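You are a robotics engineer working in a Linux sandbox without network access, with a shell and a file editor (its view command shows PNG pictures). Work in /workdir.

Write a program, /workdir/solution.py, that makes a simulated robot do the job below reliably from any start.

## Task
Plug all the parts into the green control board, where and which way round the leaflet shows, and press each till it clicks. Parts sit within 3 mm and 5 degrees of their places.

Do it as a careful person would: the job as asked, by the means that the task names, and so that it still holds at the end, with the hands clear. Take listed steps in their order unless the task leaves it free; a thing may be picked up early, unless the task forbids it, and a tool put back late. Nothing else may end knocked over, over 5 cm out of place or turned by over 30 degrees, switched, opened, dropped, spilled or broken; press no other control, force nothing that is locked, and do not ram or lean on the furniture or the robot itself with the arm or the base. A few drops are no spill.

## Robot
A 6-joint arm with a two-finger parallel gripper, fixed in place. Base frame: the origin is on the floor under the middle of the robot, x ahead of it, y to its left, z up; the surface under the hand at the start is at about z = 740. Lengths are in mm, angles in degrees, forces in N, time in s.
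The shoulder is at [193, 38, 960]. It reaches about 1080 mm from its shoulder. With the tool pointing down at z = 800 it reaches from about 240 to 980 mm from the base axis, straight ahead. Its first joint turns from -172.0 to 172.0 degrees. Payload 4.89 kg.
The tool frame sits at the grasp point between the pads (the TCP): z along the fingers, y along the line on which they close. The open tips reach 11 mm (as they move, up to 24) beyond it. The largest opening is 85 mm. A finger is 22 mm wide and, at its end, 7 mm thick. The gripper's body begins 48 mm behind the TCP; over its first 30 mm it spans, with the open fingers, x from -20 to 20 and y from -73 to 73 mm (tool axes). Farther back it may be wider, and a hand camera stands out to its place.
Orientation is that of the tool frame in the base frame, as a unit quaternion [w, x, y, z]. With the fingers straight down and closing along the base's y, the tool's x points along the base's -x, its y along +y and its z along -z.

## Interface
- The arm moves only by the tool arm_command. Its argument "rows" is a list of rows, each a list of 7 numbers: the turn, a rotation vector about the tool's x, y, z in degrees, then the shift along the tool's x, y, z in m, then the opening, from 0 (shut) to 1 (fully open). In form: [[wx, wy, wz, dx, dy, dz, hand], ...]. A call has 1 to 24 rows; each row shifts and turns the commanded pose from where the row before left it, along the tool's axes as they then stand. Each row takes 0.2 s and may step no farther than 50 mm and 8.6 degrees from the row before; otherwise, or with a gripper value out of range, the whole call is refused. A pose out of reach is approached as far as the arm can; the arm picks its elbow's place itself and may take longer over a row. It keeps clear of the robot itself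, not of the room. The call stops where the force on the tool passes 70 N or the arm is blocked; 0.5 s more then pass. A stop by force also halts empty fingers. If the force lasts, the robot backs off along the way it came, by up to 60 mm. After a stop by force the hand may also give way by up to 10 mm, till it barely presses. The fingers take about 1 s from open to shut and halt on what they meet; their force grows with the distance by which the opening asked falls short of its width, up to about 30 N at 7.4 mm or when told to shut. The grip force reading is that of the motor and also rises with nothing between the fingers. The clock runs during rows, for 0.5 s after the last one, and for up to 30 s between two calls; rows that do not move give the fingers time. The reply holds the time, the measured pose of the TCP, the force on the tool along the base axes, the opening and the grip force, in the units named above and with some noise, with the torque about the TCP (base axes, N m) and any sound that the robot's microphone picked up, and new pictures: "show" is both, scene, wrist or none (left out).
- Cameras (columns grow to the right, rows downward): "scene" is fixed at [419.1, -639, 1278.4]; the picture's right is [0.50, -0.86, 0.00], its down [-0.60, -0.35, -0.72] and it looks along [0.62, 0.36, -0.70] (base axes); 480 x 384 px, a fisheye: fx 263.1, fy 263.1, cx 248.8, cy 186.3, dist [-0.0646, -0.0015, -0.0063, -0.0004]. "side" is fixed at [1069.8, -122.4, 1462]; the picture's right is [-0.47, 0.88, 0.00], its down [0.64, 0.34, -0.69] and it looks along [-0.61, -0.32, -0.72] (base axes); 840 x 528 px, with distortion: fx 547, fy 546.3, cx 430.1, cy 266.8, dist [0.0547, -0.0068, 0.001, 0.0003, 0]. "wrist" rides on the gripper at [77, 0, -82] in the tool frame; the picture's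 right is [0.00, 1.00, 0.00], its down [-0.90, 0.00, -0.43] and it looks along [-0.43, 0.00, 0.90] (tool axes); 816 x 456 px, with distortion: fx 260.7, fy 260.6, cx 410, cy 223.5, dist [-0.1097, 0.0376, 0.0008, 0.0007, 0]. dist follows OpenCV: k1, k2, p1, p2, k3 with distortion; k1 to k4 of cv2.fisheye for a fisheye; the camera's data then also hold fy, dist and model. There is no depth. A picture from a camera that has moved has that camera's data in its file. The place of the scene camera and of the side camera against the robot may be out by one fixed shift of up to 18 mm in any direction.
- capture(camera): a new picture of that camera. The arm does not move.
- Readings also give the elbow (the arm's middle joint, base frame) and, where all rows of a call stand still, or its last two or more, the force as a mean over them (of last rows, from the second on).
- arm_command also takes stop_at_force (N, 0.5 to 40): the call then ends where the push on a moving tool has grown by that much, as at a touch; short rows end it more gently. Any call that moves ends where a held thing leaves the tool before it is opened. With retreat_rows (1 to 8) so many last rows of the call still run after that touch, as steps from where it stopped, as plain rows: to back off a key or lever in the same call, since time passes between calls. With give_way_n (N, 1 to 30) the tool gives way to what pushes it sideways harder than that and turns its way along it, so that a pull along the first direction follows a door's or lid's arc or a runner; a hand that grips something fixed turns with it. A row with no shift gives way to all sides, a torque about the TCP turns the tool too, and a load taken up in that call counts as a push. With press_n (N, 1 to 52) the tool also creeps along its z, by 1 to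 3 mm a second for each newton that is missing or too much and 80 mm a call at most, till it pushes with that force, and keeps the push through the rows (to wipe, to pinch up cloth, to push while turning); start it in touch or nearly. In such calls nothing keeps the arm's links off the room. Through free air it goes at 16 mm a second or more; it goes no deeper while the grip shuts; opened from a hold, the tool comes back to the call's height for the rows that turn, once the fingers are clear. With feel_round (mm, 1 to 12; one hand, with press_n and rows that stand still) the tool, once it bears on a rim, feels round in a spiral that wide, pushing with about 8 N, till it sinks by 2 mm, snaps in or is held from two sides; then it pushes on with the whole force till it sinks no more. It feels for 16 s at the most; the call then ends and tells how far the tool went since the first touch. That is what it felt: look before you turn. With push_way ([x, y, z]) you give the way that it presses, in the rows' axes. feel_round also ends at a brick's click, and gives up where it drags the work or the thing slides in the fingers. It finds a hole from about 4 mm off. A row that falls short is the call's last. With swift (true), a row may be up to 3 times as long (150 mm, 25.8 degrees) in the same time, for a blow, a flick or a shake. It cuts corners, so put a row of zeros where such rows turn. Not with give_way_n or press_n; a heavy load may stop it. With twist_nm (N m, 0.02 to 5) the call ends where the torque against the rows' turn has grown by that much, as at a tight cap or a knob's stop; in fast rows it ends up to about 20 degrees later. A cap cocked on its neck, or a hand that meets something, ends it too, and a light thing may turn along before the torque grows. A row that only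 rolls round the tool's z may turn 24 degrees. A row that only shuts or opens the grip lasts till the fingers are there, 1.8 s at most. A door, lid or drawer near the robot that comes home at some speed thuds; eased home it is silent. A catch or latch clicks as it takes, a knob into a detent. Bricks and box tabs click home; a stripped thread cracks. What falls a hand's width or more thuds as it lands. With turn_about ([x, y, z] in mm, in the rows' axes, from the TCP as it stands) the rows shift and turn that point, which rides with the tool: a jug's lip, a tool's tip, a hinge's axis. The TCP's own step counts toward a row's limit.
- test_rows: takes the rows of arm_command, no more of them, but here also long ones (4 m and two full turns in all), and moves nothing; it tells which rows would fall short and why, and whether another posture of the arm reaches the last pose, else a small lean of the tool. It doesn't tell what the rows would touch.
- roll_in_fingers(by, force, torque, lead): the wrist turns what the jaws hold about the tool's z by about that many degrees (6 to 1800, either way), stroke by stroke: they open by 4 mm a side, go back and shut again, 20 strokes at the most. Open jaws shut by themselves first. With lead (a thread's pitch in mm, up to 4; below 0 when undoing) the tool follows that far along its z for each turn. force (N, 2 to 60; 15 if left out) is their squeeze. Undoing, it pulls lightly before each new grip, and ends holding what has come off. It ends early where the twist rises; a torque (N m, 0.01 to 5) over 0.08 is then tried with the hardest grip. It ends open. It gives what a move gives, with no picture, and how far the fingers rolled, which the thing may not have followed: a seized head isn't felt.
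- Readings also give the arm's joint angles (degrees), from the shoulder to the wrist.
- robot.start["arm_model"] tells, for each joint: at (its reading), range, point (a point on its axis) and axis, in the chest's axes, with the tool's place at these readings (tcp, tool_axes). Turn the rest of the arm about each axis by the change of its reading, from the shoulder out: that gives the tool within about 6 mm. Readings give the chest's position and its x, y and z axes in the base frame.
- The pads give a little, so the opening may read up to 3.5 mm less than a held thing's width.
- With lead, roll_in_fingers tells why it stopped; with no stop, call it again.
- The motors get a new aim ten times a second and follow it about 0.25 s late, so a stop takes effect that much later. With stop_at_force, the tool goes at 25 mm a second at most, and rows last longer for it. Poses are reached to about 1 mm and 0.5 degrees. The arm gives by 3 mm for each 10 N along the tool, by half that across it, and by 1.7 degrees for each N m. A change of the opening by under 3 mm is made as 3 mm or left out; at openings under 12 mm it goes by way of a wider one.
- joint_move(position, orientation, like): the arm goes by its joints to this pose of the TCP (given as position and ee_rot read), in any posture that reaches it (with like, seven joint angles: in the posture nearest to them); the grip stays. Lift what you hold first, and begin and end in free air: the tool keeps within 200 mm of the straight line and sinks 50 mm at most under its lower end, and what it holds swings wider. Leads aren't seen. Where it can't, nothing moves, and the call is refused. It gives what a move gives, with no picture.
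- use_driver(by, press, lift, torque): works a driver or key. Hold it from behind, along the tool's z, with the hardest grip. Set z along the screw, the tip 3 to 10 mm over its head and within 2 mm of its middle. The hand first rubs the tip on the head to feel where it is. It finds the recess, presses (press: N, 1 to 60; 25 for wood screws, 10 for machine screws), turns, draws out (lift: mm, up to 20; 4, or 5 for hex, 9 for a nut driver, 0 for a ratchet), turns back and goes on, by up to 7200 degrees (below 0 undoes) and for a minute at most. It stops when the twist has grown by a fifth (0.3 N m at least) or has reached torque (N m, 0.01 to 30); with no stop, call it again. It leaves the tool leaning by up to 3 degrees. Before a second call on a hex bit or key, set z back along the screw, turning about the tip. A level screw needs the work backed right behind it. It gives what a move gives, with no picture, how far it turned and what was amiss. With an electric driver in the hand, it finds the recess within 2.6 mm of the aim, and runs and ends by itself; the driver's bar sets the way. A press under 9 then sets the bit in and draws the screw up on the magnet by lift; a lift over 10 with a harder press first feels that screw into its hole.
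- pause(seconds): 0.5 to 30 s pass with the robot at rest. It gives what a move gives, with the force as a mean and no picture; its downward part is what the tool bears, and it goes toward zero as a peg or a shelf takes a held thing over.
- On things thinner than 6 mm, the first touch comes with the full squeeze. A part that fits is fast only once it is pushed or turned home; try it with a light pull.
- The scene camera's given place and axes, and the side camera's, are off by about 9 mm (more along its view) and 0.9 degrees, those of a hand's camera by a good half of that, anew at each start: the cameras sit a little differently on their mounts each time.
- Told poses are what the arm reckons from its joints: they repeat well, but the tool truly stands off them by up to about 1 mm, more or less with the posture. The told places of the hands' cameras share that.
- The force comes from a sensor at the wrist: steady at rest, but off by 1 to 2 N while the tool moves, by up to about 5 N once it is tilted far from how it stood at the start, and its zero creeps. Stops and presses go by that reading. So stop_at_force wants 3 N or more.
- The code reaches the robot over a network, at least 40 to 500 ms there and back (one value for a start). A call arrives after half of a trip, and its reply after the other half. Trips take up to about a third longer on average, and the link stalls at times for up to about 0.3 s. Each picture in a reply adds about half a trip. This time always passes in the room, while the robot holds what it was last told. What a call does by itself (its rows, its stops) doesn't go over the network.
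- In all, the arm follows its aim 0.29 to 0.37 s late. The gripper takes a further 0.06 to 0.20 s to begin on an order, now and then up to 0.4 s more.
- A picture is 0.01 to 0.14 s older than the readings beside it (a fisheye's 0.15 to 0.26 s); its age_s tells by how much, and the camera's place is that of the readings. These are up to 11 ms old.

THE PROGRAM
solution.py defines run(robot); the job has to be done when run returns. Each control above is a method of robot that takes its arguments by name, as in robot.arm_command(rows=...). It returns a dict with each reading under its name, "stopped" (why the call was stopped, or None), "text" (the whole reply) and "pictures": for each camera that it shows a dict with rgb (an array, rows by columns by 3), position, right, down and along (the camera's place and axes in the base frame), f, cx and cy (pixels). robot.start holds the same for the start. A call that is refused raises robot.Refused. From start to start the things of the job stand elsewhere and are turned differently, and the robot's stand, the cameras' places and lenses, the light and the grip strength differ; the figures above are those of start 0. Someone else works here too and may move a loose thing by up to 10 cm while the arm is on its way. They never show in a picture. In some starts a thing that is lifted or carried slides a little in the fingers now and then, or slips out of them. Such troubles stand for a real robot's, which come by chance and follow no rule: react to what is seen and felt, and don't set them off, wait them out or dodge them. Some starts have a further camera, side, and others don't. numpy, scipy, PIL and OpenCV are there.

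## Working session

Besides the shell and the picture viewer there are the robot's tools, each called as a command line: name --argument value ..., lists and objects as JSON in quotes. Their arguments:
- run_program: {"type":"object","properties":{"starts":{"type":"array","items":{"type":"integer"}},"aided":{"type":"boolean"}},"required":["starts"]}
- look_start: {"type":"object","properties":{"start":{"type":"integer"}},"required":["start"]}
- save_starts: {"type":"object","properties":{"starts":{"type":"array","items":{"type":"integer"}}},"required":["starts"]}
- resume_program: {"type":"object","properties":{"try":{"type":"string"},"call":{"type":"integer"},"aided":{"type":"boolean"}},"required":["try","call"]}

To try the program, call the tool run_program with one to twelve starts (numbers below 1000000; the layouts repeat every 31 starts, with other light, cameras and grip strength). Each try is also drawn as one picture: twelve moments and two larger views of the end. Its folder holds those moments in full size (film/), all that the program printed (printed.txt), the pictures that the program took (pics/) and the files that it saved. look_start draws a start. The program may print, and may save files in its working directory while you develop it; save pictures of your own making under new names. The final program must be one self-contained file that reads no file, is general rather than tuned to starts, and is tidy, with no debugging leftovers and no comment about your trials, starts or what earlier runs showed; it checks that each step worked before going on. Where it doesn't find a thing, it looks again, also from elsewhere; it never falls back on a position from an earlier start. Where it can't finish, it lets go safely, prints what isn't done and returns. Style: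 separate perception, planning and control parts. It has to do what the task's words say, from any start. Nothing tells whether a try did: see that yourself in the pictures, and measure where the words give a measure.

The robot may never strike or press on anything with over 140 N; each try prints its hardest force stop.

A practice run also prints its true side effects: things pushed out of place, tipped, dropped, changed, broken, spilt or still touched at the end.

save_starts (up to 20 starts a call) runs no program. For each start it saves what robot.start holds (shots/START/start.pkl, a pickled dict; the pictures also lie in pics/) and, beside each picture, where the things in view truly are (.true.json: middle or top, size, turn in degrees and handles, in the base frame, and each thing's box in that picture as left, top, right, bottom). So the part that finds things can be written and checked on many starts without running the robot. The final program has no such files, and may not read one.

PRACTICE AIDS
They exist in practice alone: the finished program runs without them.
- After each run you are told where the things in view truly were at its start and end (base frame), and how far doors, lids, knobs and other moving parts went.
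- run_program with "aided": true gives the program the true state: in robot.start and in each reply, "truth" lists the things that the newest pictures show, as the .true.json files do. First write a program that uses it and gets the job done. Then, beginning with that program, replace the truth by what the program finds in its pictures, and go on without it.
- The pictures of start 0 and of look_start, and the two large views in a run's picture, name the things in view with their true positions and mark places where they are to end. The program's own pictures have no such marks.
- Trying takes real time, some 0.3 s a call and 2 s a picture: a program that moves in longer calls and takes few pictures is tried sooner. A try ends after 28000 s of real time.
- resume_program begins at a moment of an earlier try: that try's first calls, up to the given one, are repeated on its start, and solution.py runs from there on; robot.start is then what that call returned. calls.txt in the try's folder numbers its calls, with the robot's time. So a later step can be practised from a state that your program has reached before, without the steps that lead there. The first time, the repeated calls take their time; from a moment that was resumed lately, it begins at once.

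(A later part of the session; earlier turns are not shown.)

View /workdir/pics/m.png

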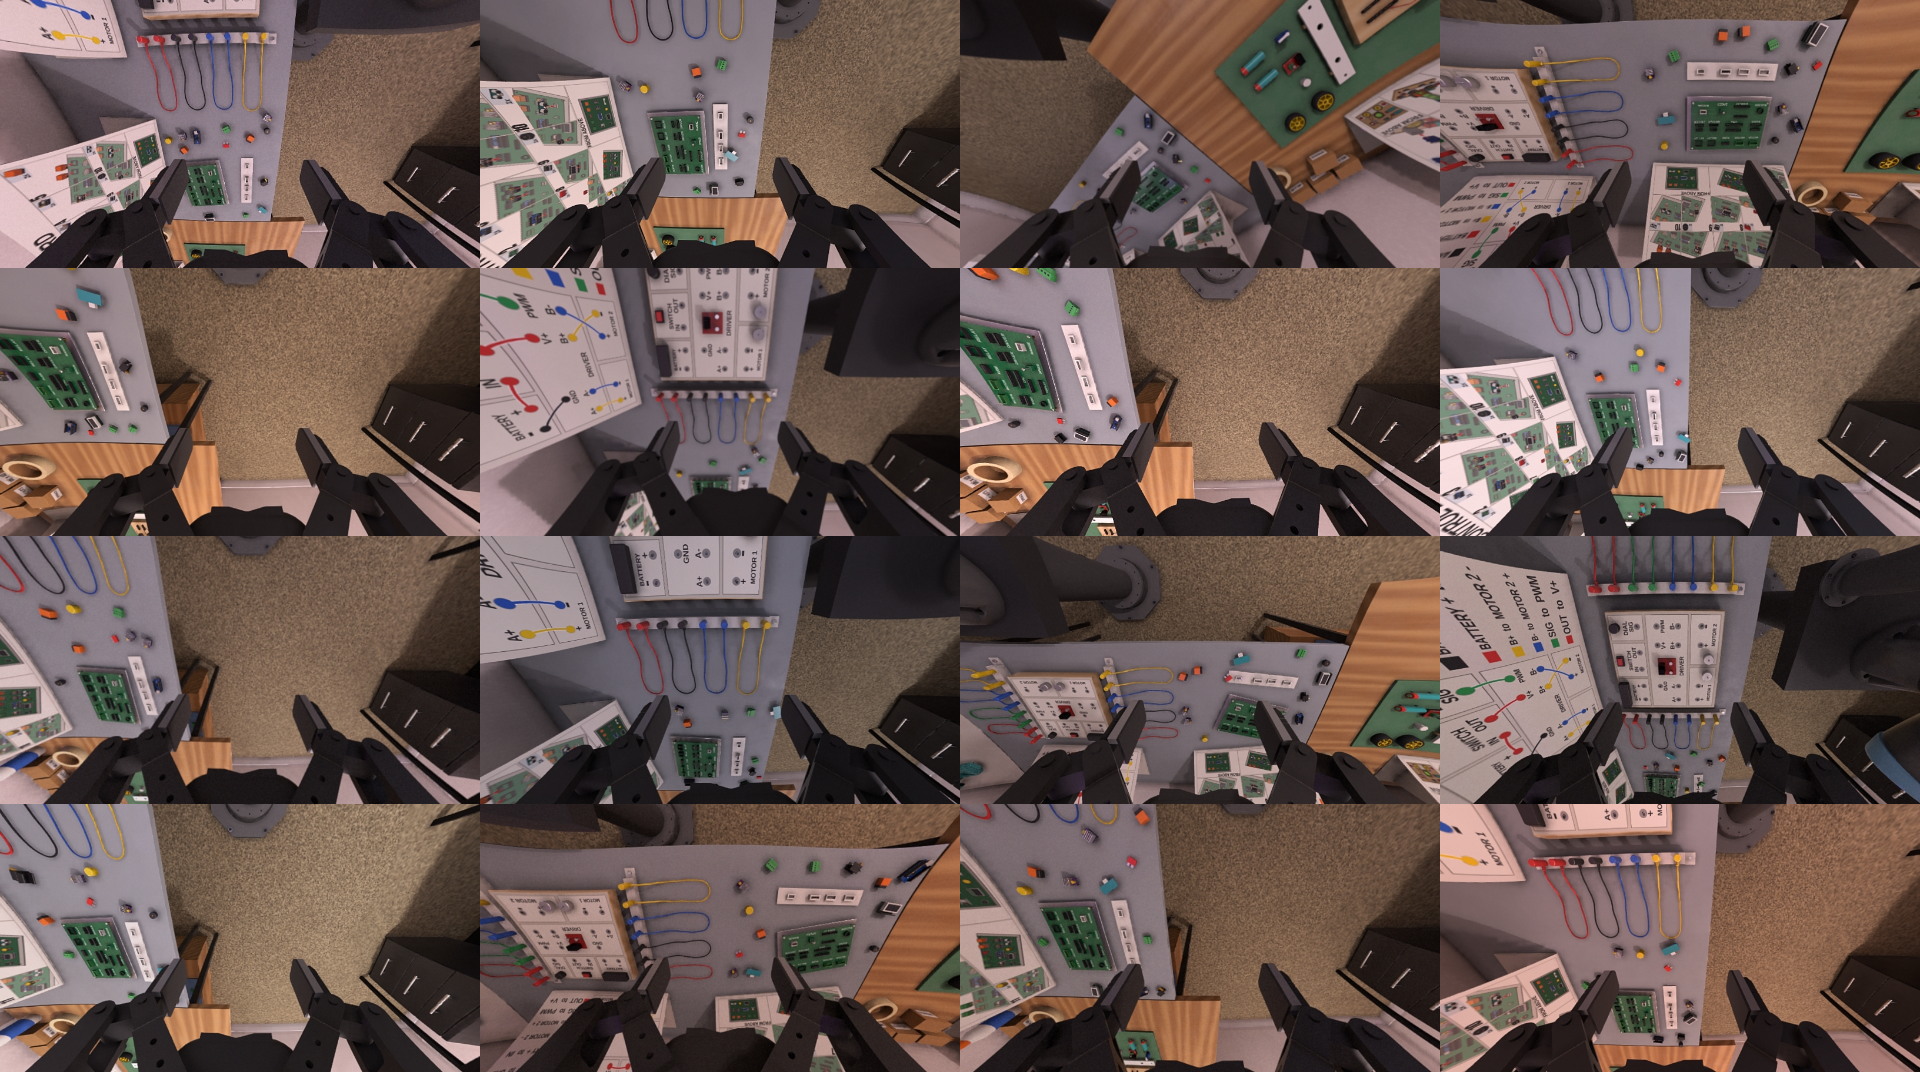

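View /workdir/pics/m3.png

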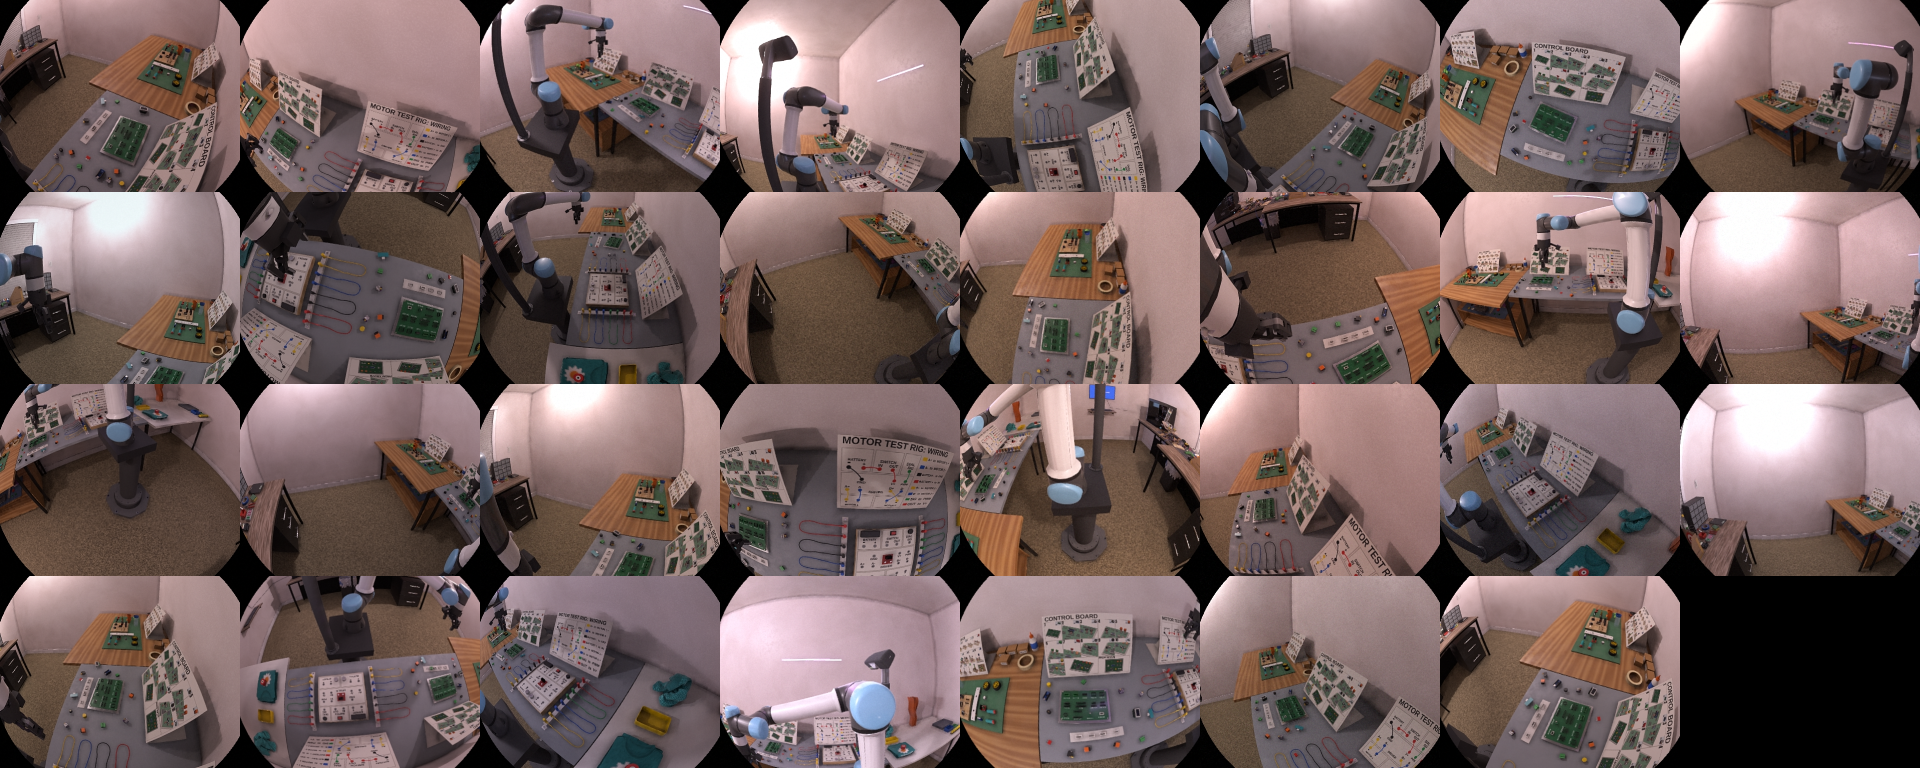

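```bash
mkdir -p /workdir/dev; cd /workdir; cat > dev/base.py <<'E'
import numpy as np, cv2, pickle, os, time
from scipy.spatial.transform import Rotation as Rot
def pose(R,p):
    T=np.eye(4);T[:3,:3]=R;T[:3,3]=p;return T
def inv(T):
    return pose(T[:3,:3].T,-T[:3,:3].T@T[:3,3])
def rz(a): return Rot.from_euler('z',a,degrees=True).as_matrix()
def ry(a): return Rot.from_euler('y',a,degrees=True).as_matrix()
def rx(a): return Rot.from_euler('x',a,degrees=True).as_matrix()
DOWN=np.diag([-1.,1,-1])
def tool_of(r):
    w,x,y,z=r['ee_rot']
    return pose(Rot.from_quat([x,y,z,w]).as_matrix(),r['position'])
CAM=pose(np.array([[0,1,0],[-0.902,0,-0.4317],[-0.4317,0,0.902]]).T,[77.4,0,-82])
def rows_between(A,B,hand,step=40,turn=7):
    D=inv(A)@B
    rv=Rot.from_matrix(D[:3,:3]).as_rotvec()
    n=max(1,int(np.ceil(max(np.linalg.norm(D[:3,3])/step,np.degrees(np.linalg.norm(rv))/turn))))
    rows=[];P=np.eye(4)
    for i in range(1,n+1):
        Q=pose(Rot.from_rotvec(rv*i/n).as_matrix(),D[:3,3]*i/n)
        E=inv(P)@Q;P=Q
        rows.append([*np.degrees(Rot.from_matrix(E[:3,:3]).as_rotvec()).tolist(),*(E[:3,3]/1000).tolist(),hand])
    return rows
class Arm:
    def __init__(s,robot):
        s.r=robot;s.last=robot.start;s.hand=1.0;s.log=[]
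    @property
    def T(s): return tool_of(s.last)
    def cmd(s,rows,**k):
        s.last=s.r.arm_command(rows=rows,**k)
        if s.last['stopped']: print('STOP',s.last['stopped'])
        return s.last
    def go(s,B,step=40,turn=7,**k):
        rows=rows_between(s.T,B,s.hand,step,turn)
        for i in range(0,len(rows),24):
            r=s.cmd(rows[i:i+24],**k)
            if r['stopped']: break
        E=inv(B)@s.T
        return np.round(E[:3,3],2),round(np.degrees(Rot.from_matrix(E[:3,:3]).magnitude()),2)
    def grip(s,w,n=1):
        s.hand=float(np.clip(w/85,0,1));return s.cmd([[0,0,0,0,0,0,s.hand]]*n)
    def snap(s,tag='',cam='wrist'):
        r=s.r.capture(camera=cam)
        s.log.append((tag,r));return r
    def save(s,name='log.pkl'):
        pickle.dump(s.log,open(name,'wb'))
E
cat > dev/e1.py <<'E'
def run(robot):
    import os,sys
    print(os.getcwd(),os.listdir('.'),os.path.exists('/workdir/dev'))
    print(robot.start.get('truth'))
    a=Arm(robot)
    print(a.go(pose(DOWN,[640,-450,1000])));print(a.last['text'])
    r=a.snap('over');print(r['text'],r.keys(),{k:v for k,v in r['pictures']['wrist'].items() if k!='rgb'})
    for yaw in (-90,):
        print(a.go(pose(rz(yaw)@DOWN,[640,-480,950])));a.snap('over')
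        print(a.go(pose(rz(yaw)@DOWN@ry(0),[656,-517,850])));a.snap('over')
        print(a.go(pose(rz(yaw)@DOWN@ry(25),[656,-550,860])));a.snap('over')
        print(a.go(pose(rz(yaw)@DOWN@ry(-25),[656,-550,930])));a.snap('over')
        print(a.last['text'])
    a.save()
E
cat dev/base.py dev/e1.py > solution.py
```

```text
(no output)
```

run_program --starts '[0]' --aided true

```text
start 0: the program ran to its end; ended at 12 s after 10 calls; force stops 0; side effects: none; picture: runs/004_start0/film.png
truly, at the start (base frame, mm): carrier board middle [656.0, -517.0, 759.0], turned -173.0 degrees; processor module middle [451.0, -514.0, 749.0], turned 1.0 degrees; motor driver middle [385.0, -300.0, 751.0], turned 58.0 degrees; motor driver middle [448.0, -558.0, 751.0], turned 5.0 degrees; radio module middle [632.0, -294.0, 749.0], turned -60.0 degrees; relay middle [499.0, -564.0, 748.0], turned -149.0 degrees; relay middle [455.0, -349.0, 748.0], turned -121.0 degrees; terminal block middle [425.0, -420.0, 746.0], turned -64.0 degrees; terminal block middle [829.0, -357.0, 746.0], turned -14.0 degrees; blade fuse middle [481.0, -425.0, 743.0], turned 94.0 degrees; display module middle [845.0, -512.0, 749.0], turned 103.0 degrees; buzzer middle [428.0, -298.0, 749.0], turned 80.0 degrees; distance sensor middle [790.0, -291.0, 747.0], turned -137.0 degrees; speed knob middle [462.0, -608.0, 748.0], turned -5.0 degrees; yellow plug middle [180.0, -366.0, 766.0], turned 0.0 degrees; blue plug middle [180.0, -406.0, 766.0], turned 0.0 degrees
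truly, at the end (base frame, mm): carrier board middle [656.0, -517.0, 759.0], turned -173.0 degrees; processor module middle [451.0, -514.0, 749.0], turned 1.0 degrees; motor driver middle [385.0, -300.0, 751.0], turned 58.0 degrees; motor driver middle [448.0, -558.0, 751.0], turned 5.0 degrees; radio module middle [632.0, -294.0, 749.0], turned -60.0 degrees; relay middle [499.0, -564.0, 748.0], turned -149.0 degrees; relay middle [455.0, -349.0, 748.0], turned -121.0 degrees; terminal block middle [425.0, -420.0, 746.0], turned -64.0 degrees; terminal block middle [829.0, -357.0, 746.0], turned -14.0 degrees; blade fuse middle [481.0, -425.0, 743.0], turned 94.0 degrees; display module middle [845.0, -512.0, 749.0], turned 103.0 degrees; buzzer middle [428.0, -298.0, 749.0], turned 80.0 degrees; distance sensor middle [790.0, -291.0, 747.0], turned -137.0 degrees; speed knob middle [462.0, -608.0, 748.0], turned -5.0 degrees; control board leaflet middle [596.0, -742.0, 873.0], turned 177.0 degrees; parts holder middle [640.0, -356.0, 748.0], turned -180.0 degrees
14.0, 'tilt': 90, 'foot_top_z': [740.0, 753.0]}, {'name': 'blade fuse', 'centre': [481.0, -425.0, 743.0], 'size': [19.0, 5.0, 20.0], 'yaw': 94.0, 'tilt': 90, 'foot_top_z': [740.0, 745.0]}, {'name': 'display module', 'centre': [845.0, -512.0, 749.0], 'size': [40.0, 30.0, 18.0], 'yaw': 103.0, 'tilt': 0, 'foot_top_z': [740.0, 758.0]}, {'name': 'buzzer', 'centre': [428.0, -298.0, 749.0], 'size': [19.0, 19.0, 17.0], 'yaw': 80.0, 'tilt': 0, 'foot_top_z': [740.0, 757.0]}, {'name': 'distance sensor', 'centre': [790.0, -291.0, 747.0], 'size': [45.0, 14.0, 29.0], 'yaw': -137.0, 'tilt': 90, 'foot_top_z': [740.0, 754.0]}, {'name': 'speed knob', 'centre': [462.0, -608.0, 748.0], 'size': [19.0, 19.0, 17.0], 'yaw': -5.0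, 'tilt': 0, 'foot_top_z': [740.0, 757.0]}, {'name': 'yellow plug', 'centre': [180.0, -366.0, 766.0], 'size': [13.0, 13.0, 47.0], 'yaw': 0.0, 'tilt': 0, 'foot_top_z': [743.0, 790.0]}, {'name': 'blue plug', 'centre': [180.0, -406.0, 766.0], 'size': [13.0, 13.0, 47.0], 'yaw': 0.0, 'tilt': 0, 'foot_top_z': [743.0, 790.0]}]
(array([0. , 0.1, 0.5]), np.float64(0.16))
time_s: 2.7
position: [640.0, -449.9, 999.5]
ee_rot: [0.0, 0.001, 1.0, 0.001]
force: [0.0, -0.1, -0.6]
torque: [0.0, 0.01, 0.0]
grip_width: 85.2
grip_force: 0.0
joint angles: [-48.3, 33.8, 0.0, 66.7, 100.5, 90.0, -48.2]
elbow: [221.9, -171.9, 1313.0]
joints allow a turn about the tool's z of: [220.0, -120.0]
chest position: [0.1, -0.1, 959.9]
chest axes: [[1.0, 0.0, 0.0], [0.0, 1.0, 0.0], [0.0, 0.0, 1.0]]
taken dict_keys(['stopped', 'text', 'taken', 'truth', 'pictures']) {'position': array([ 562.3, -450.4, 1081.7]), 'right': array([0.0019, 1.    , 0.0011]), 'down': array([ 0.9024, -0.0021,  0.4309]), 'along': array([ 4.309e-01,  1.000e-04, -9.024e-01]), 'f': 260.7, 'cx': 410.0, 'cy': 223.5, 'fy': 260.6, 'dist': array([-0.1097,  0.0376,  0.0008,  0.0007,  0.    ]), 'model': 'radial', 'age_s': 0.04}
(array([-0.4, -1. , -0.5]), np.float64(0.0))
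(array([-0.5,  0.3,  0.3]), np.float64(0.23))
(array([ 0.56,  0.3 , -0.95]), np.float64(0.76))
(array([-0.19,  0.5 ,  0.31]), np.float64(0.55))
time_s: 12.0
position: [656.5, -550.3, 929.8]
ee_rot: [0.149, 0.692, 0.69, -0.151]
force: [-0.2, 0.0, 0.1]
torque: [0.03, -0.01, 0.03]
grip_width: 85.2
grip_force: 0.0
joint angles: [-47.3, 41.7, 0.0, 72.3, 132.3, 106.5, 40.1]
elbow: [256.8, -203.1, 1277.9]
joints allow a turn about the tool's z of: [130.0, -210.0]
chest position: [0.1, -0.1, 959.9]
chest axes: [[1.0, 0.0001, 0.0], [-0.0001, 1.0, 0.0], [0.0, 0.0, 1.0]]
```

```bash
cd /workdir; ls -R runs/004_start0; head -c 600 runs/004_start0/printed.txt; cat runs/004_start0/calls.txt; python3 -c "
import pickle
l=pickle.load(open('runs/004_start0/log.pkl','rb'))
for t,r in l: print([x for x in r['truth'] if 'leaf' in x['name'] or 'holder' in x['name']])
"
```

```text
runs/004_start0:
calls.txt
film
film.png
log.pkl
pics
printed.txt
solution.py

runs/004_start0/film:
00_0s.png
01_0s.png
02_6s.png
03_6s.png
04_6s.png
05_6s.png
06_12s.png
07_12s.png
08_12s.png
09_12s.png
10_12s.png
11_12s.png

runs/004_start0/pics:
000_scene.json
000_scene.png
000_side.json
000_side.png
000_wrist.json
000_wrist.png
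002_wrist.json
002_wrist.png
005_wrist.json
005_wrist.png
007_wrist.json
007_wrist.png
009_wrist.json
009_wrist.png
012_wrist.json
012_wrist.png
/workdir/runs/004_start0 ['.link', 'solution.py', 'printed.txt', 'pics'] True
[{'name': 'carrier board', 'centre': [656.0, -517.0, 759.0], 'size': [220.0, 160.0, 38.0], 'yaw': -173.0, 'tilt': 0, 'foot_top_z': [740.0, 778.0]}, {'name': 'processor module', 'centre': [451.0, -514.0, 749.0], 'size': [48.0, 20.0, 18.0], 'yaw': 1.0, 'tilt': 0, 'foot_top_z': [740.0, 758.0]}, {'name': 'motor driver', 'centre': [385.0, -300.0, 751.0], 'size': [24.0, 18.0, 21.0], 'yaw': 58.0, 'tilt': 0, 'foot_top_z': [740.0, 761.0]}, {'name': 'motor driver', 'centre': [448.0, -558.0, 751.0], 'size': [24.0, 18.0, 21.0], 1 2.7 s arm_command
2 2.8 s capture
3 6.2 s arm_command
4 6.3 s capture
5 7.8 s arm_command
6 7.8 s capture
7 9.5 s arm_command
8 9.6 s capture
9 12.0 s arm_command
10 12.1 s capture
[{'name': 'parts holder', 'centre': [640.0, -356.0, 748.0], 'size': [220.0, 40.0, 16.0], 'yaw': -180.0, 'tilt': 0, 'foot_top_z': [740.0, 755.0]}, {'name': 'control board leaflet', 'centre': [596.0, -742.0, 873.0], 'size': [420.0, 193.0, 265.0], 'yaw': 177.0, 'tilt': 0, 'foot_top_z': [740.0, 1005.0]}]
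[{'name': 'parts holder', 'centre': [640.0, -356.0, 748.0], 'size': [220.0, 40.0, 16.0], 'yaw': -180.0, 'tilt': 0, 'foot_top_z': [740.0, 755.0]}, {'name': 'control board leaflet', 'centre': [596.0, -742.0, 873.0], 'size': [420.0, 193.0, 265.0], 'yaw': 177.0, 'tilt': 0, 'foot_top_z': [740.0, 1005.0]}]
[{'name': 'parts holder', 'centre': [640.0, -356.0, 748.0], 'size': [220.0, 40.0, 16.0], 'yaw': -180.0, 'tilt': 0, 'foot_top_z': [740.0, 755.0]}, {'name': 'control board leaflet', 'centre': [596.0, -742.0, 873.0], 'size': [420.0, 193.0, 265.0], 'yaw': 177.0, 'tilt': 0, 'foot_top_z': [740.0, 1005.0]}]
[{'name': 'control board leaflet', 'centre': [596.0, -742.0, 873.0], 'size': [420.0, 193.0, 265.0], 'yaw': 177.0, 'tilt': 0, 'foot_top_z': [740.0, 1005.0]}, {'name': 'parts holder', 'centre': [640.0, -356.0, 748.0], 'size': [220.0, 40.0, 16.0], 'yaw': -180.0, 'tilt': 0, 'foot_top_z': [740.0, 755.0]}]
[{'name': 'control board leaflet', 'centre': [596.0, -742.0, 873.0], 'size': [420.0, 193.0, 265.0], 'yaw': 177.0, 'tilt': 0, 'foot_top_z': [740.0, 1005.0]}, {'name': 'parts holder', 'centre': [640.0, -356.0, 748.0], 'size': [220.0, 40.0, 16.0], 'yaw': -180.0, 'tilt': 0, 'foot_top_z': [740.0, 755.0]}]
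```

View /workdir/runs/004_start0/film.png

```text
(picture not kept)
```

View /workdir/runs/004_start0/pics/007_wrist.png

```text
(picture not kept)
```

View /workdir/runs/004_start0/pics/009_wrist.png

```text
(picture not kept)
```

```bash
cd /workdir; cat > dev/e1.py <<'E'
def look_pose(C,along,right):
    along=np.array(along,float);along/=np.linalg.norm(along)
    right=np.array(right,float);right-=along*(right@along);right/=np.linalg.norm(right)
    return pose(np.array([right,np.cross(along,right),along]).T,C)@inv(CAM)
def run(robot):
    a=Arm(robot)
    a.go(pose(DOWN,[640,-450,1000]))
    a.go(pose(rz(-90)@DOWN,[640,-480,950]))
    R=rz(-3)
    th=np.radians(63)
    o=np.array([596,-742,740.])+R@[0,96,0]
    ex=R@[1,0,0];up=R@[0,-np.cos(th),np.sin(th)];n=R@[0,np.sin(th),np.cos(th)]
    for i,v in enumerate((90,180,270)):
        for u in (-160,-80,0,80,160)[::(1 if i%2==0 else -1)]:
            print(a.go(look_pose(o+ex*u+up*v+n*150,-n,ex),stop_at_force=8) if (i==0 and u==-160) else a.go(look_pose(o+ex*u+up*v+n*150,-n,ex)))
            a.snap('leaf')
    a.save()
E
cat dev/base.py dev/e1.py > solution.py
```

```text
(no output)
```

run_program --starts '[0]' --aided true

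```text
start 0: the program ran to its end; ended at 41 s after 32 calls; force stops 0; side effects: none; picture: runs/005_start0/film.png
truly, at the start (base frame, mm): carrier board middle [656.0, -517.0, 759.0], turned -173.0 degrees; processor module middle [451.0, -514.0, 749.0], turned 1.0 degrees; motor driver middle [385.0, -300.0, 751.0], turned 58.0 degrees; motor driver middle [448.0, -558.0, 751.0], turned 5.0 degrees; radio module middle [632.0, -294.0, 749.0], turned -60.0 degrees; relay middle [499.0, -564.0, 748.0], turned -149.0 degrees; relay middle [455.0, -349.0, 748.0], turned -121.0 degrees; terminal block middle [425.0, -420.0, 746.0], turned -64.0 degrees; terminal block middle [829.0, -357.0, 746.0], turned -14.0 degrees; blade fuse middle [481.0, -425.0, 743.0], turned 94.0 degrees; display module middle [845.0, -512.0, 749.0], turned 103.0 degrees; buzzer middle [428.0, -298.0, 749.0], turned 80.0 degrees; distance sensor middle [790.0, -291.0, 747.0], turned -137.0 degrees; speed knob middle [462.0, -608.0, 748.0], turned -5.0 degrees; yellow plug middle [180.0, -366.0, 766.0], turned 0.0 degrees; blue plug middle [180.0, -406.0, 766.0], turned 0.0 degrees
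truly, at the end (base frame, mm): carrier board middle [656.0, -517.0, 759.0], turned -173.0 degrees; processor module middle [451.0, -514.0, 749.0], turned 1.0 degrees; motor driver middle [385.0, -300.0, 751.0], turned 58.0 degrees; motor driver middle [448.0, -558.0, 751.0], turned 5.0 degrees; radio module middle [632.0, -294.0, 749.0], turned -60.0 degrees; relay middle [499.0, -564.0, 748.0], turned -149.0 degrees; relay middle [455.0, -349.0, 748.0], turned -121.0 degrees; terminal block middle [425.0, -420.0, 746.0], turned -64.0 degrees; terminal block middle [829.0, -357.0, 746.0], turned -14.0 degrees; blade fuse middle [481.0, -425.0, 743.0], turned 94.0 degrees; display module middle [845.0, -512.0, 749.0], turned 103.0 degrees; buzzer middle [428.0, -298.0, 749.0], turned 80.0 degrees; distance sensor middle [790.0, -291.0, 747.0], turned -137.0 degrees; speed knob middle [462.0, -608.0, 748.0], turned -5.0 degrees; control board leaflet middle [596.0, -742.0, 873.0], turned 177.0 degrees; wood glue bottle middle [946.0, -886.0, 807.0], turned 0.0 degrees
(array([ 0.76, -1.31,  0.05]), np.float64(0.24))
(array([0.11, 0.45, 0.55]), np.float64(0.53))
(array([-0.25,  0.44, -0.55]), np.float64(0.31))
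(array([ 0.04, -0.87, -0.53]), np.float64(0.25))
(array([ 0.17,  0.55, -0.13]), np.float64(0.16))
(array([ 0.24, -0.52, -0.44]), np.float64(0.28))
(array([-0.35,  0.8 , -0.37]), np.float64(0.25))
(array([-0.29,  1.4 , -0.03]), np.float64(0.24))
(array([ 0.05, -0.31,  0.71]), np.float64(0.48))
(array([ 0.17, -0.26, -0.64]), np.float64(0.25))
(array([ 0.12, -0.6 ,  0.14]), np.float64(0.17))
(array([-1.04, -0.54,  0.28]), np.float64(0.1))
(array([ 0.27, -0.49,  0.03]), np.float64(0.19))
(array([-0.29, -0.38, -0.68]), np.float64(0.19))
(array([  1.28, -53.99,  -0.24]), np.float64(0.49))
```

```bash
cd /workdir; cat >> dev/base.py <<'E'
def project(pic,P):
    Rm=np.array([pic['right'],pic['down'],pic['along']]);Q=(np.asarray(P,float)-pic['position'])@Rm.T
    x=Q[...,0]/Q[...,2];y=Q[...,1]/Q[...,2];r2=x*x+y*y
    k1,k2,p1,p2,k3=pic['dist']
    d=1+r2*(k1+r2*(k2+r2*k3))
    return np.stack([pic['f']*(x*d+2*p1*x*y+p2*(r2+2*x*x))+pic['cx'],pic['fy']*(y*d+p1*(r2+2*y*y)+2*p2*x*y)+pic['cy']],-1)
def rectify(pic,o,ex,ey,w,h,s):
    u,v=np.meshgrid(np.arange(int(w*s))/s,np.arange(int(h*s))/s)
    uv=project(pic,o+u[...,None]*ex+v[...,None]*ey).astype(np.float32)
    return cv2.remap(pic['rgb'],uv[...,0],uv[...,1],cv2.INTER_CUBIC)
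E
cat > /tmp/v.py <<'E'
import sys;sys.path.insert(0,'/workdir/dev')
from base import *
l=pickle.load(open('runs/005_start0/log.pkl','rb'))
R=rz(-3);th=np.radians(63)
o=np.array([596,-742,740.])+R@[0,96,0]
ex=R@[1,0,0];up=R@[0,-np.cos(th),np.sin(th)]
k=0
for i,v in enumerate((90,180,270)):
    for u in (-160,-80,0,80,160)[::(1 if i%2==0 else -1)]:
        p=l[k][1]['pictures']['wrist']
        im=rectify(p,o+ex*(u+90)+up*(v+30),-ex,-up,180,135,5)
        cv2.imwrite(f'pics/leaf{k}.png',im[...,::-1]);k+=1
ims=[cv2.imread(f'pics/leaf{k}.png') for k in range(15)]
cv2.imwrite('pics/m.png',np.vstack([np.hstack([ims[14],ims[12]]),np.hstack([ims[5],ims[7]])]))
cv2.imwrite('pics/m2.png',np.vstack([np.hstack([ims[10],ims[9]]),np.hstack([ims[3],ims[0]])]))
E
python3 /tmp/v.py
```

```text
(no output)
```

View /workdir/pics/m.png

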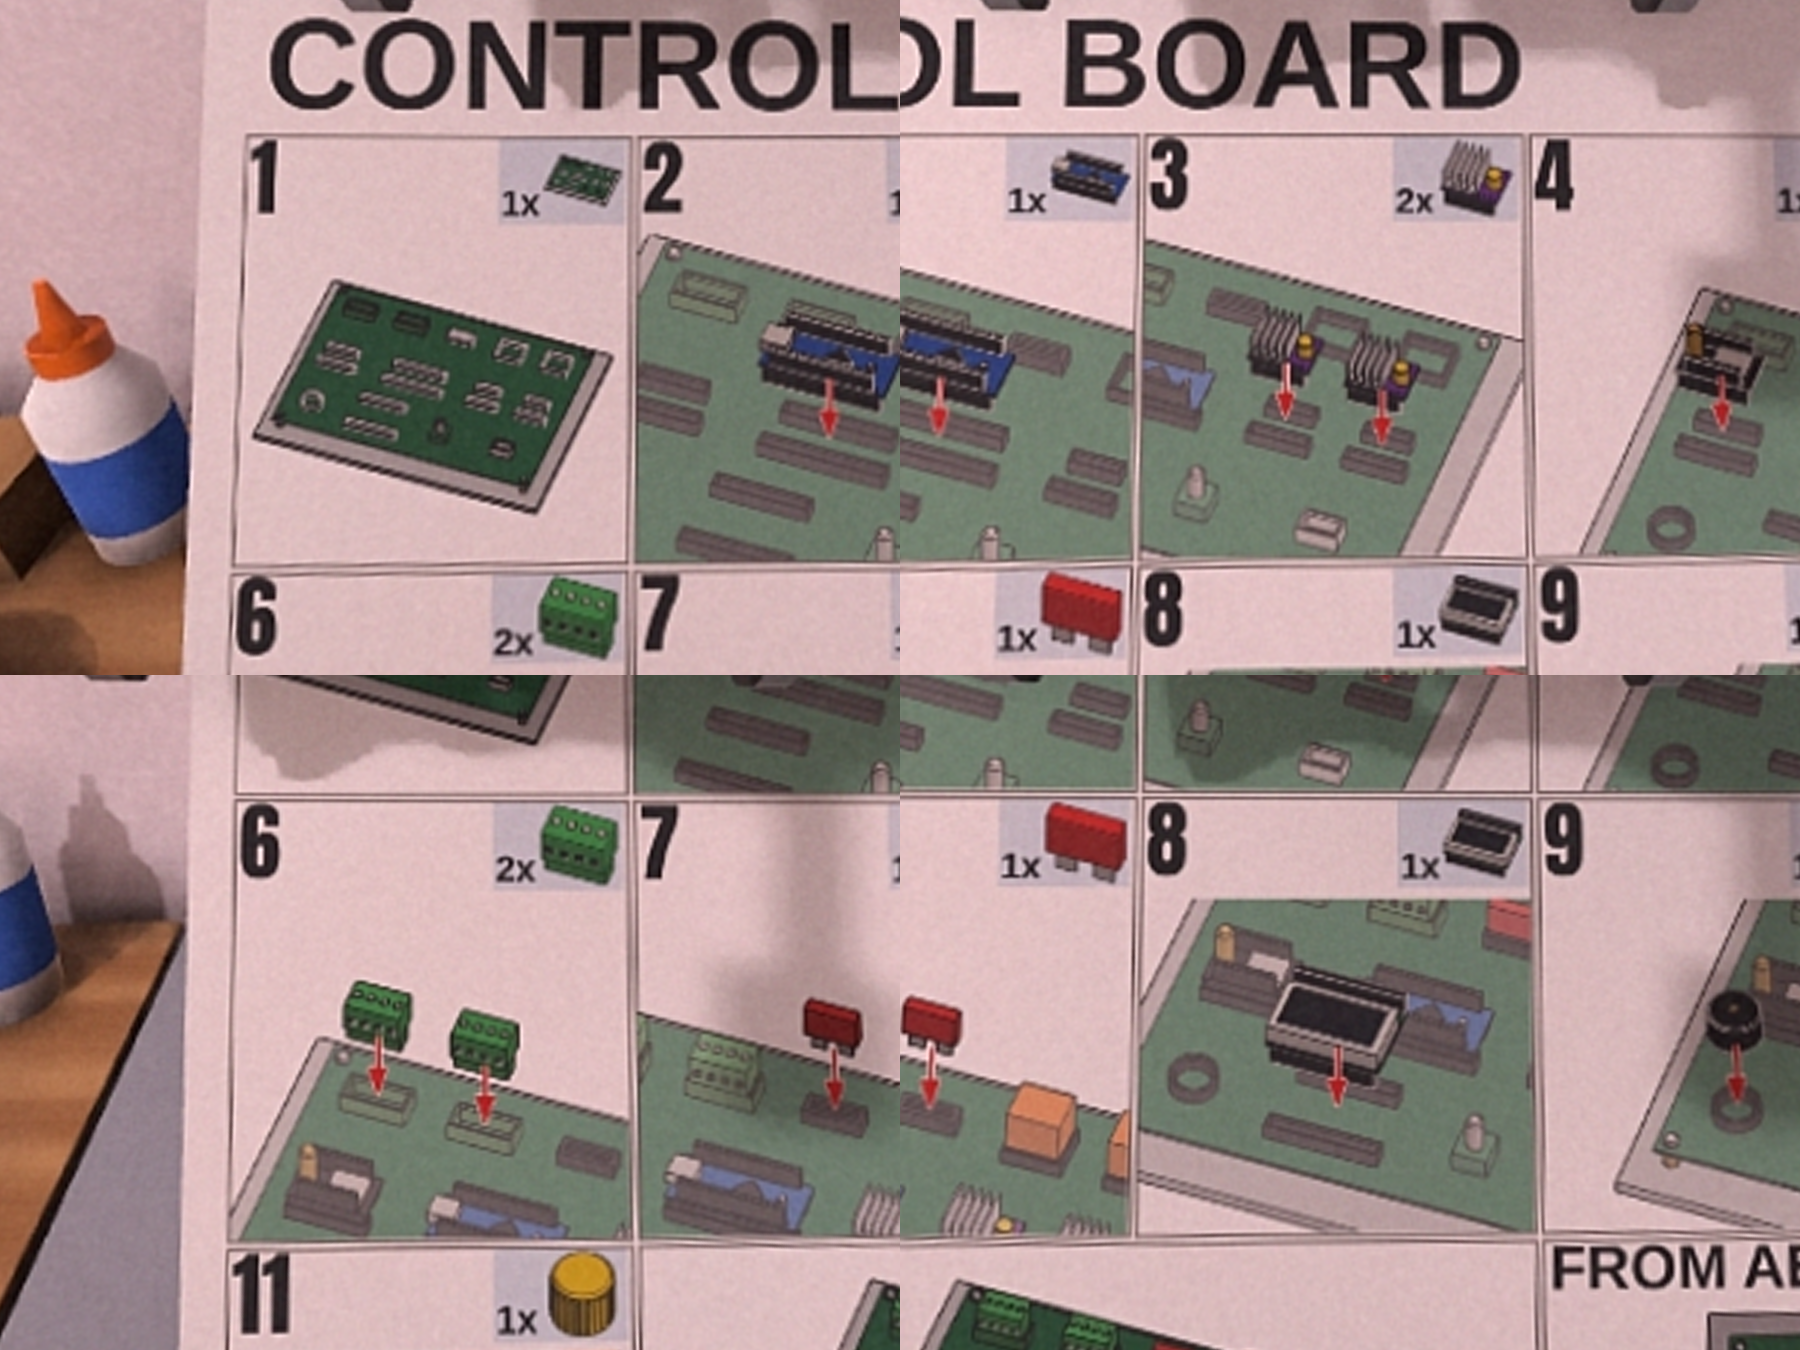

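View /workdir/pics/m2.png

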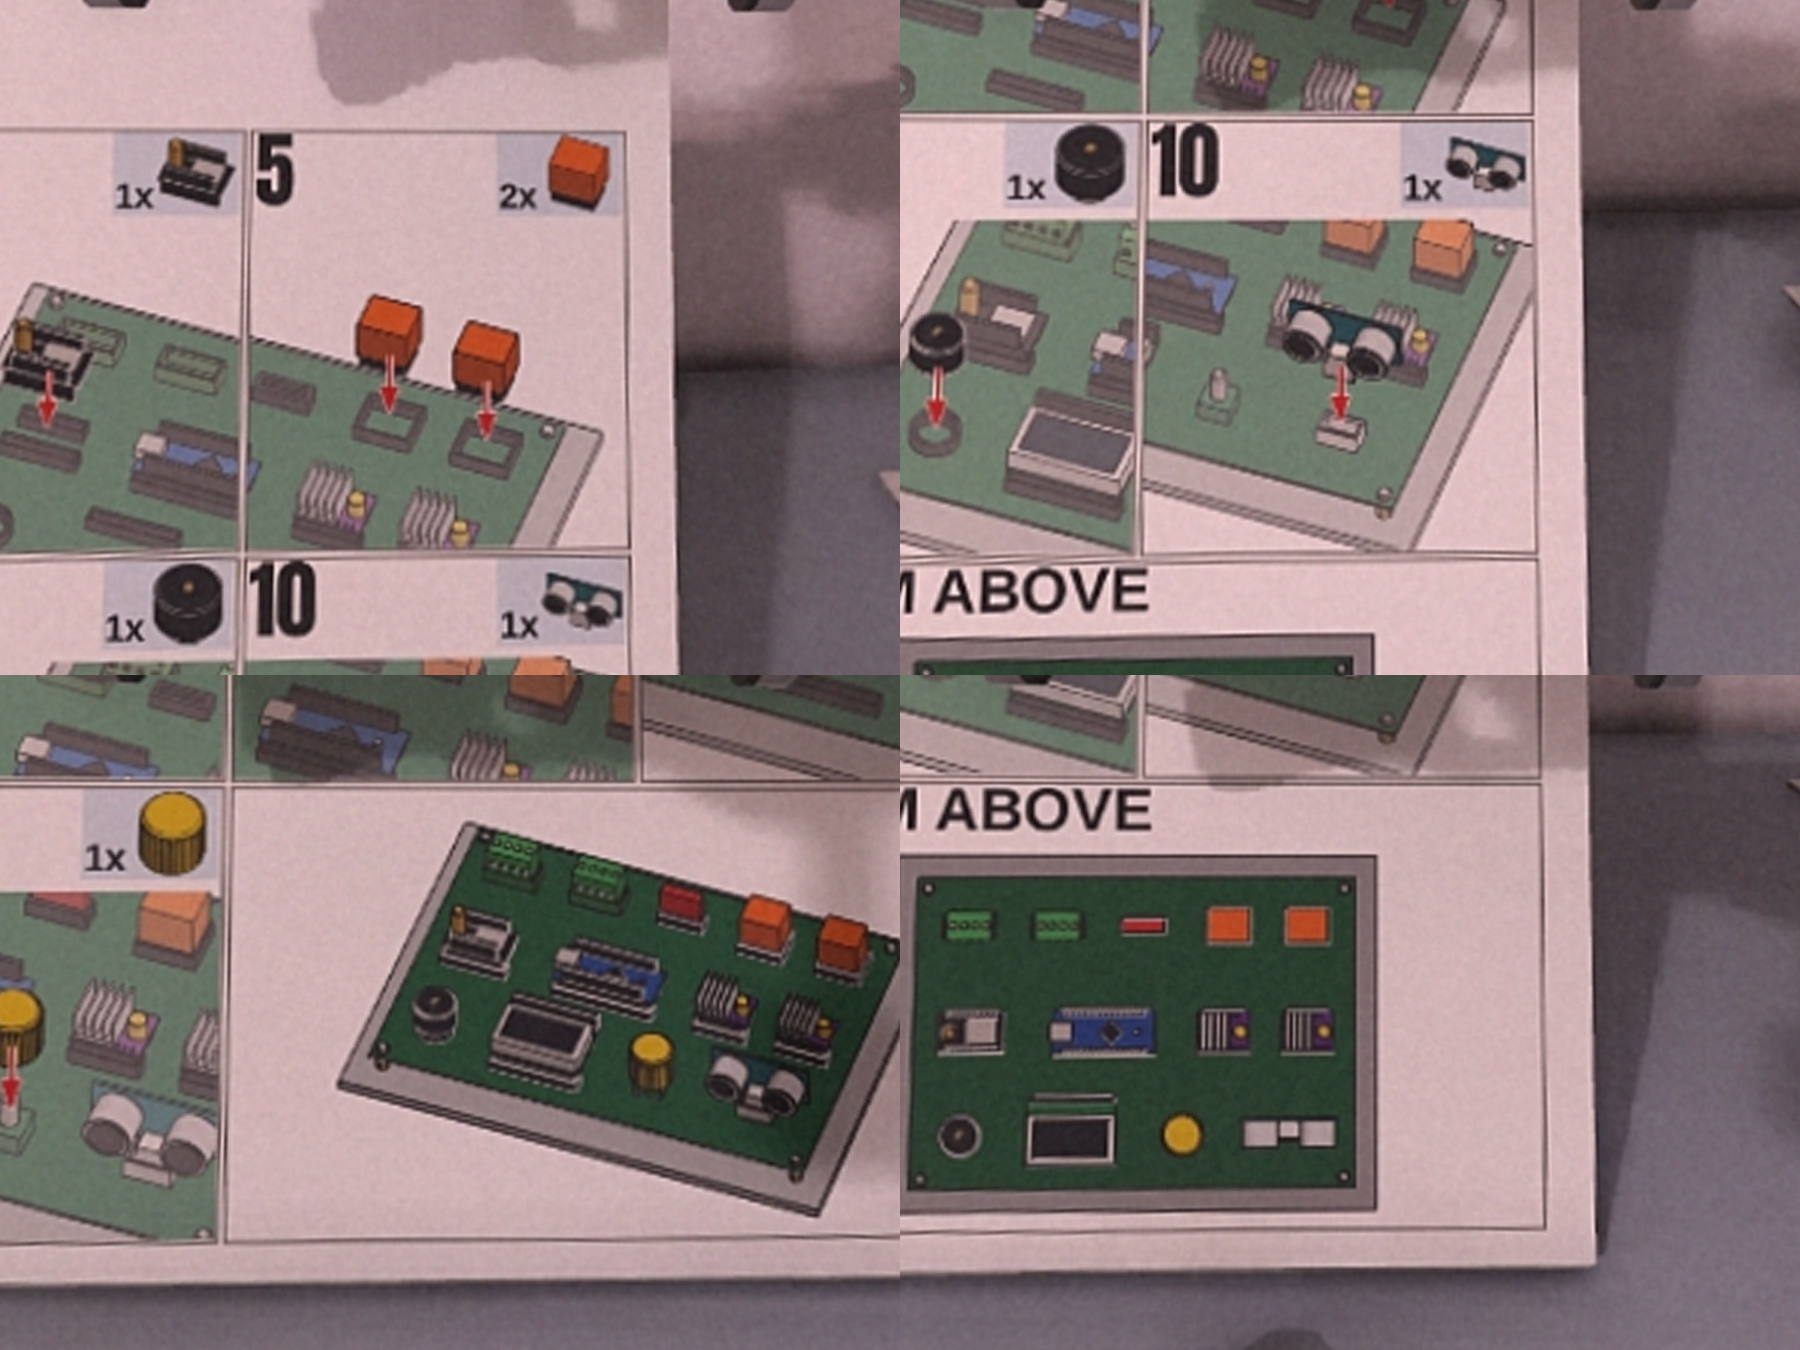

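```bash
cd /workdir; cat >> dev/base.py <<'E'
def view_pose(P,yaw,pitch,dist,up=15):
    """tool pose: camera sees P at `dist`, `up` deg above the picture centre; tool pitched (neg = camera side down)"""
    R=rz(yaw)@DOWN@ry(pitch)
    Rc=R@CAM[:3,:3]
    d=Rc@[0,-np.sin(np.radians(up)),np.cos(np.radians(up))]
    return pose(Rc,np.array(P)-d*dist)@inv(CAM)
def lowest(T):
    pts=np.array([[x,y,z] for x in(-11,11) for y in(-50,50) for z in (11,)]+[[100,0,-70]])
    return (pts@T[:3,:3].T+T[:3,3])[:,2].min()
E
cat > dev/e1.py <<'E'
def run(robot):
    a=Arm(robot)
    tr=robot.start['truth']
    a.go(pose(DOWN,[640,-450,1000]))
    def goyaw(T,yaw):
        # turn in steps so that the wrist takes the planned way
        nonlocal cur
        P=a.T[:3,3].copy();P[2]=max(P[2],880)
        if abs(yaw-cur)>1:
            a.go(pose(a.T[:3,:3],P))
            while abs(yaw-cur)>1:
                cur+=np.clip(yaw-cur,-100,100)
                a.go(pose(rz(cur)@DOWN,P))
        e=a.go(T)
        if np.abs(e[0]).max()>3 or e[1]>2: print('short',e)
    cur=0
    B=np.array([656,-517,760.]);Rb=rz(-173)
    for yaw in (-173,-83,7,97):
        for (u,v) in ((-60,-30),(0,-30),(60,-30),(60,30),(0,30),(-60,30)):
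            if yaw==97 and v>0: continue
            T=view_pose(B+Rb@[u,v,0],yaw,5 if yaw!=-83 else 20,115 if yaw!=-83 else 110,8 if yaw!=-83 else 10)
            if yaw==-173 or yaw==7: T=view_pose(B+Rb@[u,v,0],yaw,-15,115,0)
            T[2,3]+=max(0,783-lowest(T))
            goyaw(T,yaw);a.snap(('board',yaw,u,v))
    for yaw in (60,0,-60,-120,-170):
        for i,t in enumerate(tr):
            if 'plug' in t['name'] or 'board' in t['name']: continue
            if t['centre'][1]<-540 and yaw>0: continue
            for pitch,dist,up in ((-25,95,8),)+(((15,100,25),) if yaw in(-60,-120) else ()):
                T=view_pose(t['centre'],yaw,pitch,dist,up)
                T[2,3]+=max(0,783-lowest(T))
                goyaw(T,yaw);a.snap((t['name'],i,yaw,pitch))
    a.save()
E
python3 - <<'E'
import sys;sys.path.insert(0,'/workdir/dev')
from base import *
for p,d,u in((-25,95,8),(15,100,25),(-15,115,0),(20,110,10)):
    T=view_pose([0,0,10],0,p,d,u);print(T[:3,3].round(),(T@CAM)[:3,3].round(),lowest(T))
E
```

```text
[41.  0. 38.] [-64.   0.  80.] 23.732129908054933
[78.  0.  8.] [ 25.   0. 107.] -5.860849122400506
[21.  0. 38.] [-75.   0.  97.] 24.703027809293538
[53.  0. 16.] [  8.   0. 120.] 2.0482055050992667
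```

```bash
cd /workdir; cat >> dev/base.py <<'E'
HAND=np.array([[x,y,z] for x in(-11,11) for y in(-50,50) for z in (12,-20)]+[[x,y,z] for x in(-20,20) for y in(-73,73) for z in (-48,-78)]+[[x,y,z] for x in(60,105) for y in(-45,45) for z in (-70,-110)]+[[x,y,z] for x in(-55,55) for y in(-55,55) for z in (-150,-300)],float)
def clear_of_leaflet(T,lf):
    R=rz(lf['yaw']+180);th=np.radians(63)
    o=np.array([*lf['centre'][:2],740.])+R@[0,96,0];n=R@[0,np.sin(th),np.cos(th)]
    return ((HAND@T[:3,:3].T+T[:3,3]-o)@n).min()
E
cat > dev/e1.py <<'E'
def run(robot):
    a=Arm(robot)
    tr=robot.start['truth']
    a.go(pose(DOWN,[640,-450,1000]))
    lf=[t for t in a.snap('over')['truth'] if 'leaflet' in t['name']][0]
    def goyaw(T,yaw):
        nonlocal cur
        P=a.T[:3,3].copy();P[2]=max(P[2],880);P[1]=max(P[1],-500)
        if abs(yaw-cur)>1:
            a.go(pose(a.T[:3,:3],P))
            while abs(yaw-cur)>1:
                cur+=np.clip(yaw-cur,-100,100)
                a.go(pose(rz(cur)@DOWN,P))
        e=a.go(T)
        if np.abs(e[0]).max()>3 or e[1]>2: print('short',e)
    cur=0
    B=np.array([656,-517,760.]);Rb=rz(-173)
    for yaw in (-173,-83,7,97):
        for (u,v) in ((-60,-30),(0,-30),(60,-30),(60,30),(0,30),(-60,30)):
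            T=view_pose(B+Rb@[u,v,0],yaw,5 if yaw!=-83 else 20,115 if yaw!=-83 else 110,8 if yaw!=-83 else 10)
            if yaw==-173 or yaw==7: T=view_pose(B+Rb@[u,v,0],yaw,-15,115,0)
            T[2,3]+=max(0,783-lowest(T))
            if clear_of_leaflet(T,lf)<10: continue
            goyaw(T,yaw);a.snap(('board',yaw,u,v))
    for yaw in (100,30,-40,-110,-170):
        for i,t in enumerate(tr):
            if 'plug' in t['name'] or 'board' in t['name']: continue
            for pitch,dist,up in ((-25,90,8),)+(((10,100,30),) if yaw in(-40,) else ()):
                T=view_pose(t['centre'],yaw,pitch,dist,up)
                T[2,3]+=max(0,781-lowest(T))
                if clear_of_leaflet(T,lf)<10: continue
                goyaw(T,yaw);a.snap((t['name'],i,yaw,pitch))
    a.save()
E
cat dev/base.py dev/e1.py > solution.py
```

```text
(no output)
```

run_program --starts '[0]' --aided true

```text
start 0: the program ran to its end; ended at 266 s after 209 calls; force stops 0; side effects: none; picture: runs/006_start0/film.png
truly, at the start (base frame, mm): carrier board middle [656.0, -517.0, 759.0], turned -173.0 degrees; processor module middle [451.0, -514.0, 749.0], turned 1.0 degrees; motor driver middle [385.0, -300.0, 751.0], turned 58.0 degrees; motor driver middle [448.0, -558.0, 751.0], turned 5.0 degrees; radio module middle [632.0, -294.0, 749.0], turned -60.0 degrees; relay middle [499.0, -564.0, 748.0], turned -149.0 degrees; relay middle [455.0, -349.0, 748.0], turned -121.0 degrees; terminal block middle [425.0, -420.0, 746.0], turned -64.0 degrees; terminal block middle [829.0, -357.0, 746.0], turned -14.0 degrees; blade fuse middle [481.0, -425.0, 743.0], turned 94.0 degrees; display module middle [845.0, -512.0, 749.0], turned 103.0 degrees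; buzzer middle [428.0, -298.0, 749.0], turned 80.0 degrees; distance sensor middle [790.0, -291.0, 747.0], turned -137.0 degrees; speed knob middle [462.0, -608.0, 748.0], turned -5.0 degrees; yellow plug middle [180.0, -366.0, 766.0], turned 0.0 degrees; blue plug middle [180.0, -406.0, 766.0], turned 0.0 degrees
truly, at the end (base frame, mm): carrier board middle [656.0, -517.0, 759.0], turned -173.0 degrees; processor module middle [451.0, -514.0, 749.0], turned 1.0 degrees; motor driver middle [385.0, -300.0, 751.0], turned 58.0 degrees; motor driver middle [448.0, -558.0, 751.0], turned 5.0 degrees; radio module middle [632.0, -294.0, 749.0], turned -60.0 degrees; relay middle [499.0, -564.0, 748.0], turned -149.0 degrees; relay middle [455.0, -349.0, 748.0], turned -121.0 degrees; terminal block middle [425.0, -420.0, 746.0], turned -64.0 degrees; terminal block middle [829.0, -357.0, 746.0], turned -14.0 degrees; blade fuse middle [481.0, -425.0, 743.0], turned 94.0 degrees; display module middle [845.0, -512.0, 749.0], turned 103.0 degrees; buzzer middle [428.0, -298.0, 749.0], turned 80.0 degrees; distance sensor middle [790.0, -291.0, 747.0], turned -137.0 degrees; speed knob middle [462.0, -608.0, 748.0], turned -5.0 degrees; parts holder middle [640.0, -356.0, 748.0], turned -180.0 degrees; lithium cell middle [1156.0, -406.0, 757.0], turned 180.0 degrees
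short (array([  1.26, -60.47,   0.67]), np.float64(0.48))
short (array([-24.32,  61.91,  12.02]), np.float64(0.33))
short (array([12.19, -0.49,  1.89]), np.float64(9.53))
short (array([32.36,  0.23,  5.24]), np.float64(26.69))
short (array([-51.82, -26.95,  25.29]), np.float64(0.33))
```

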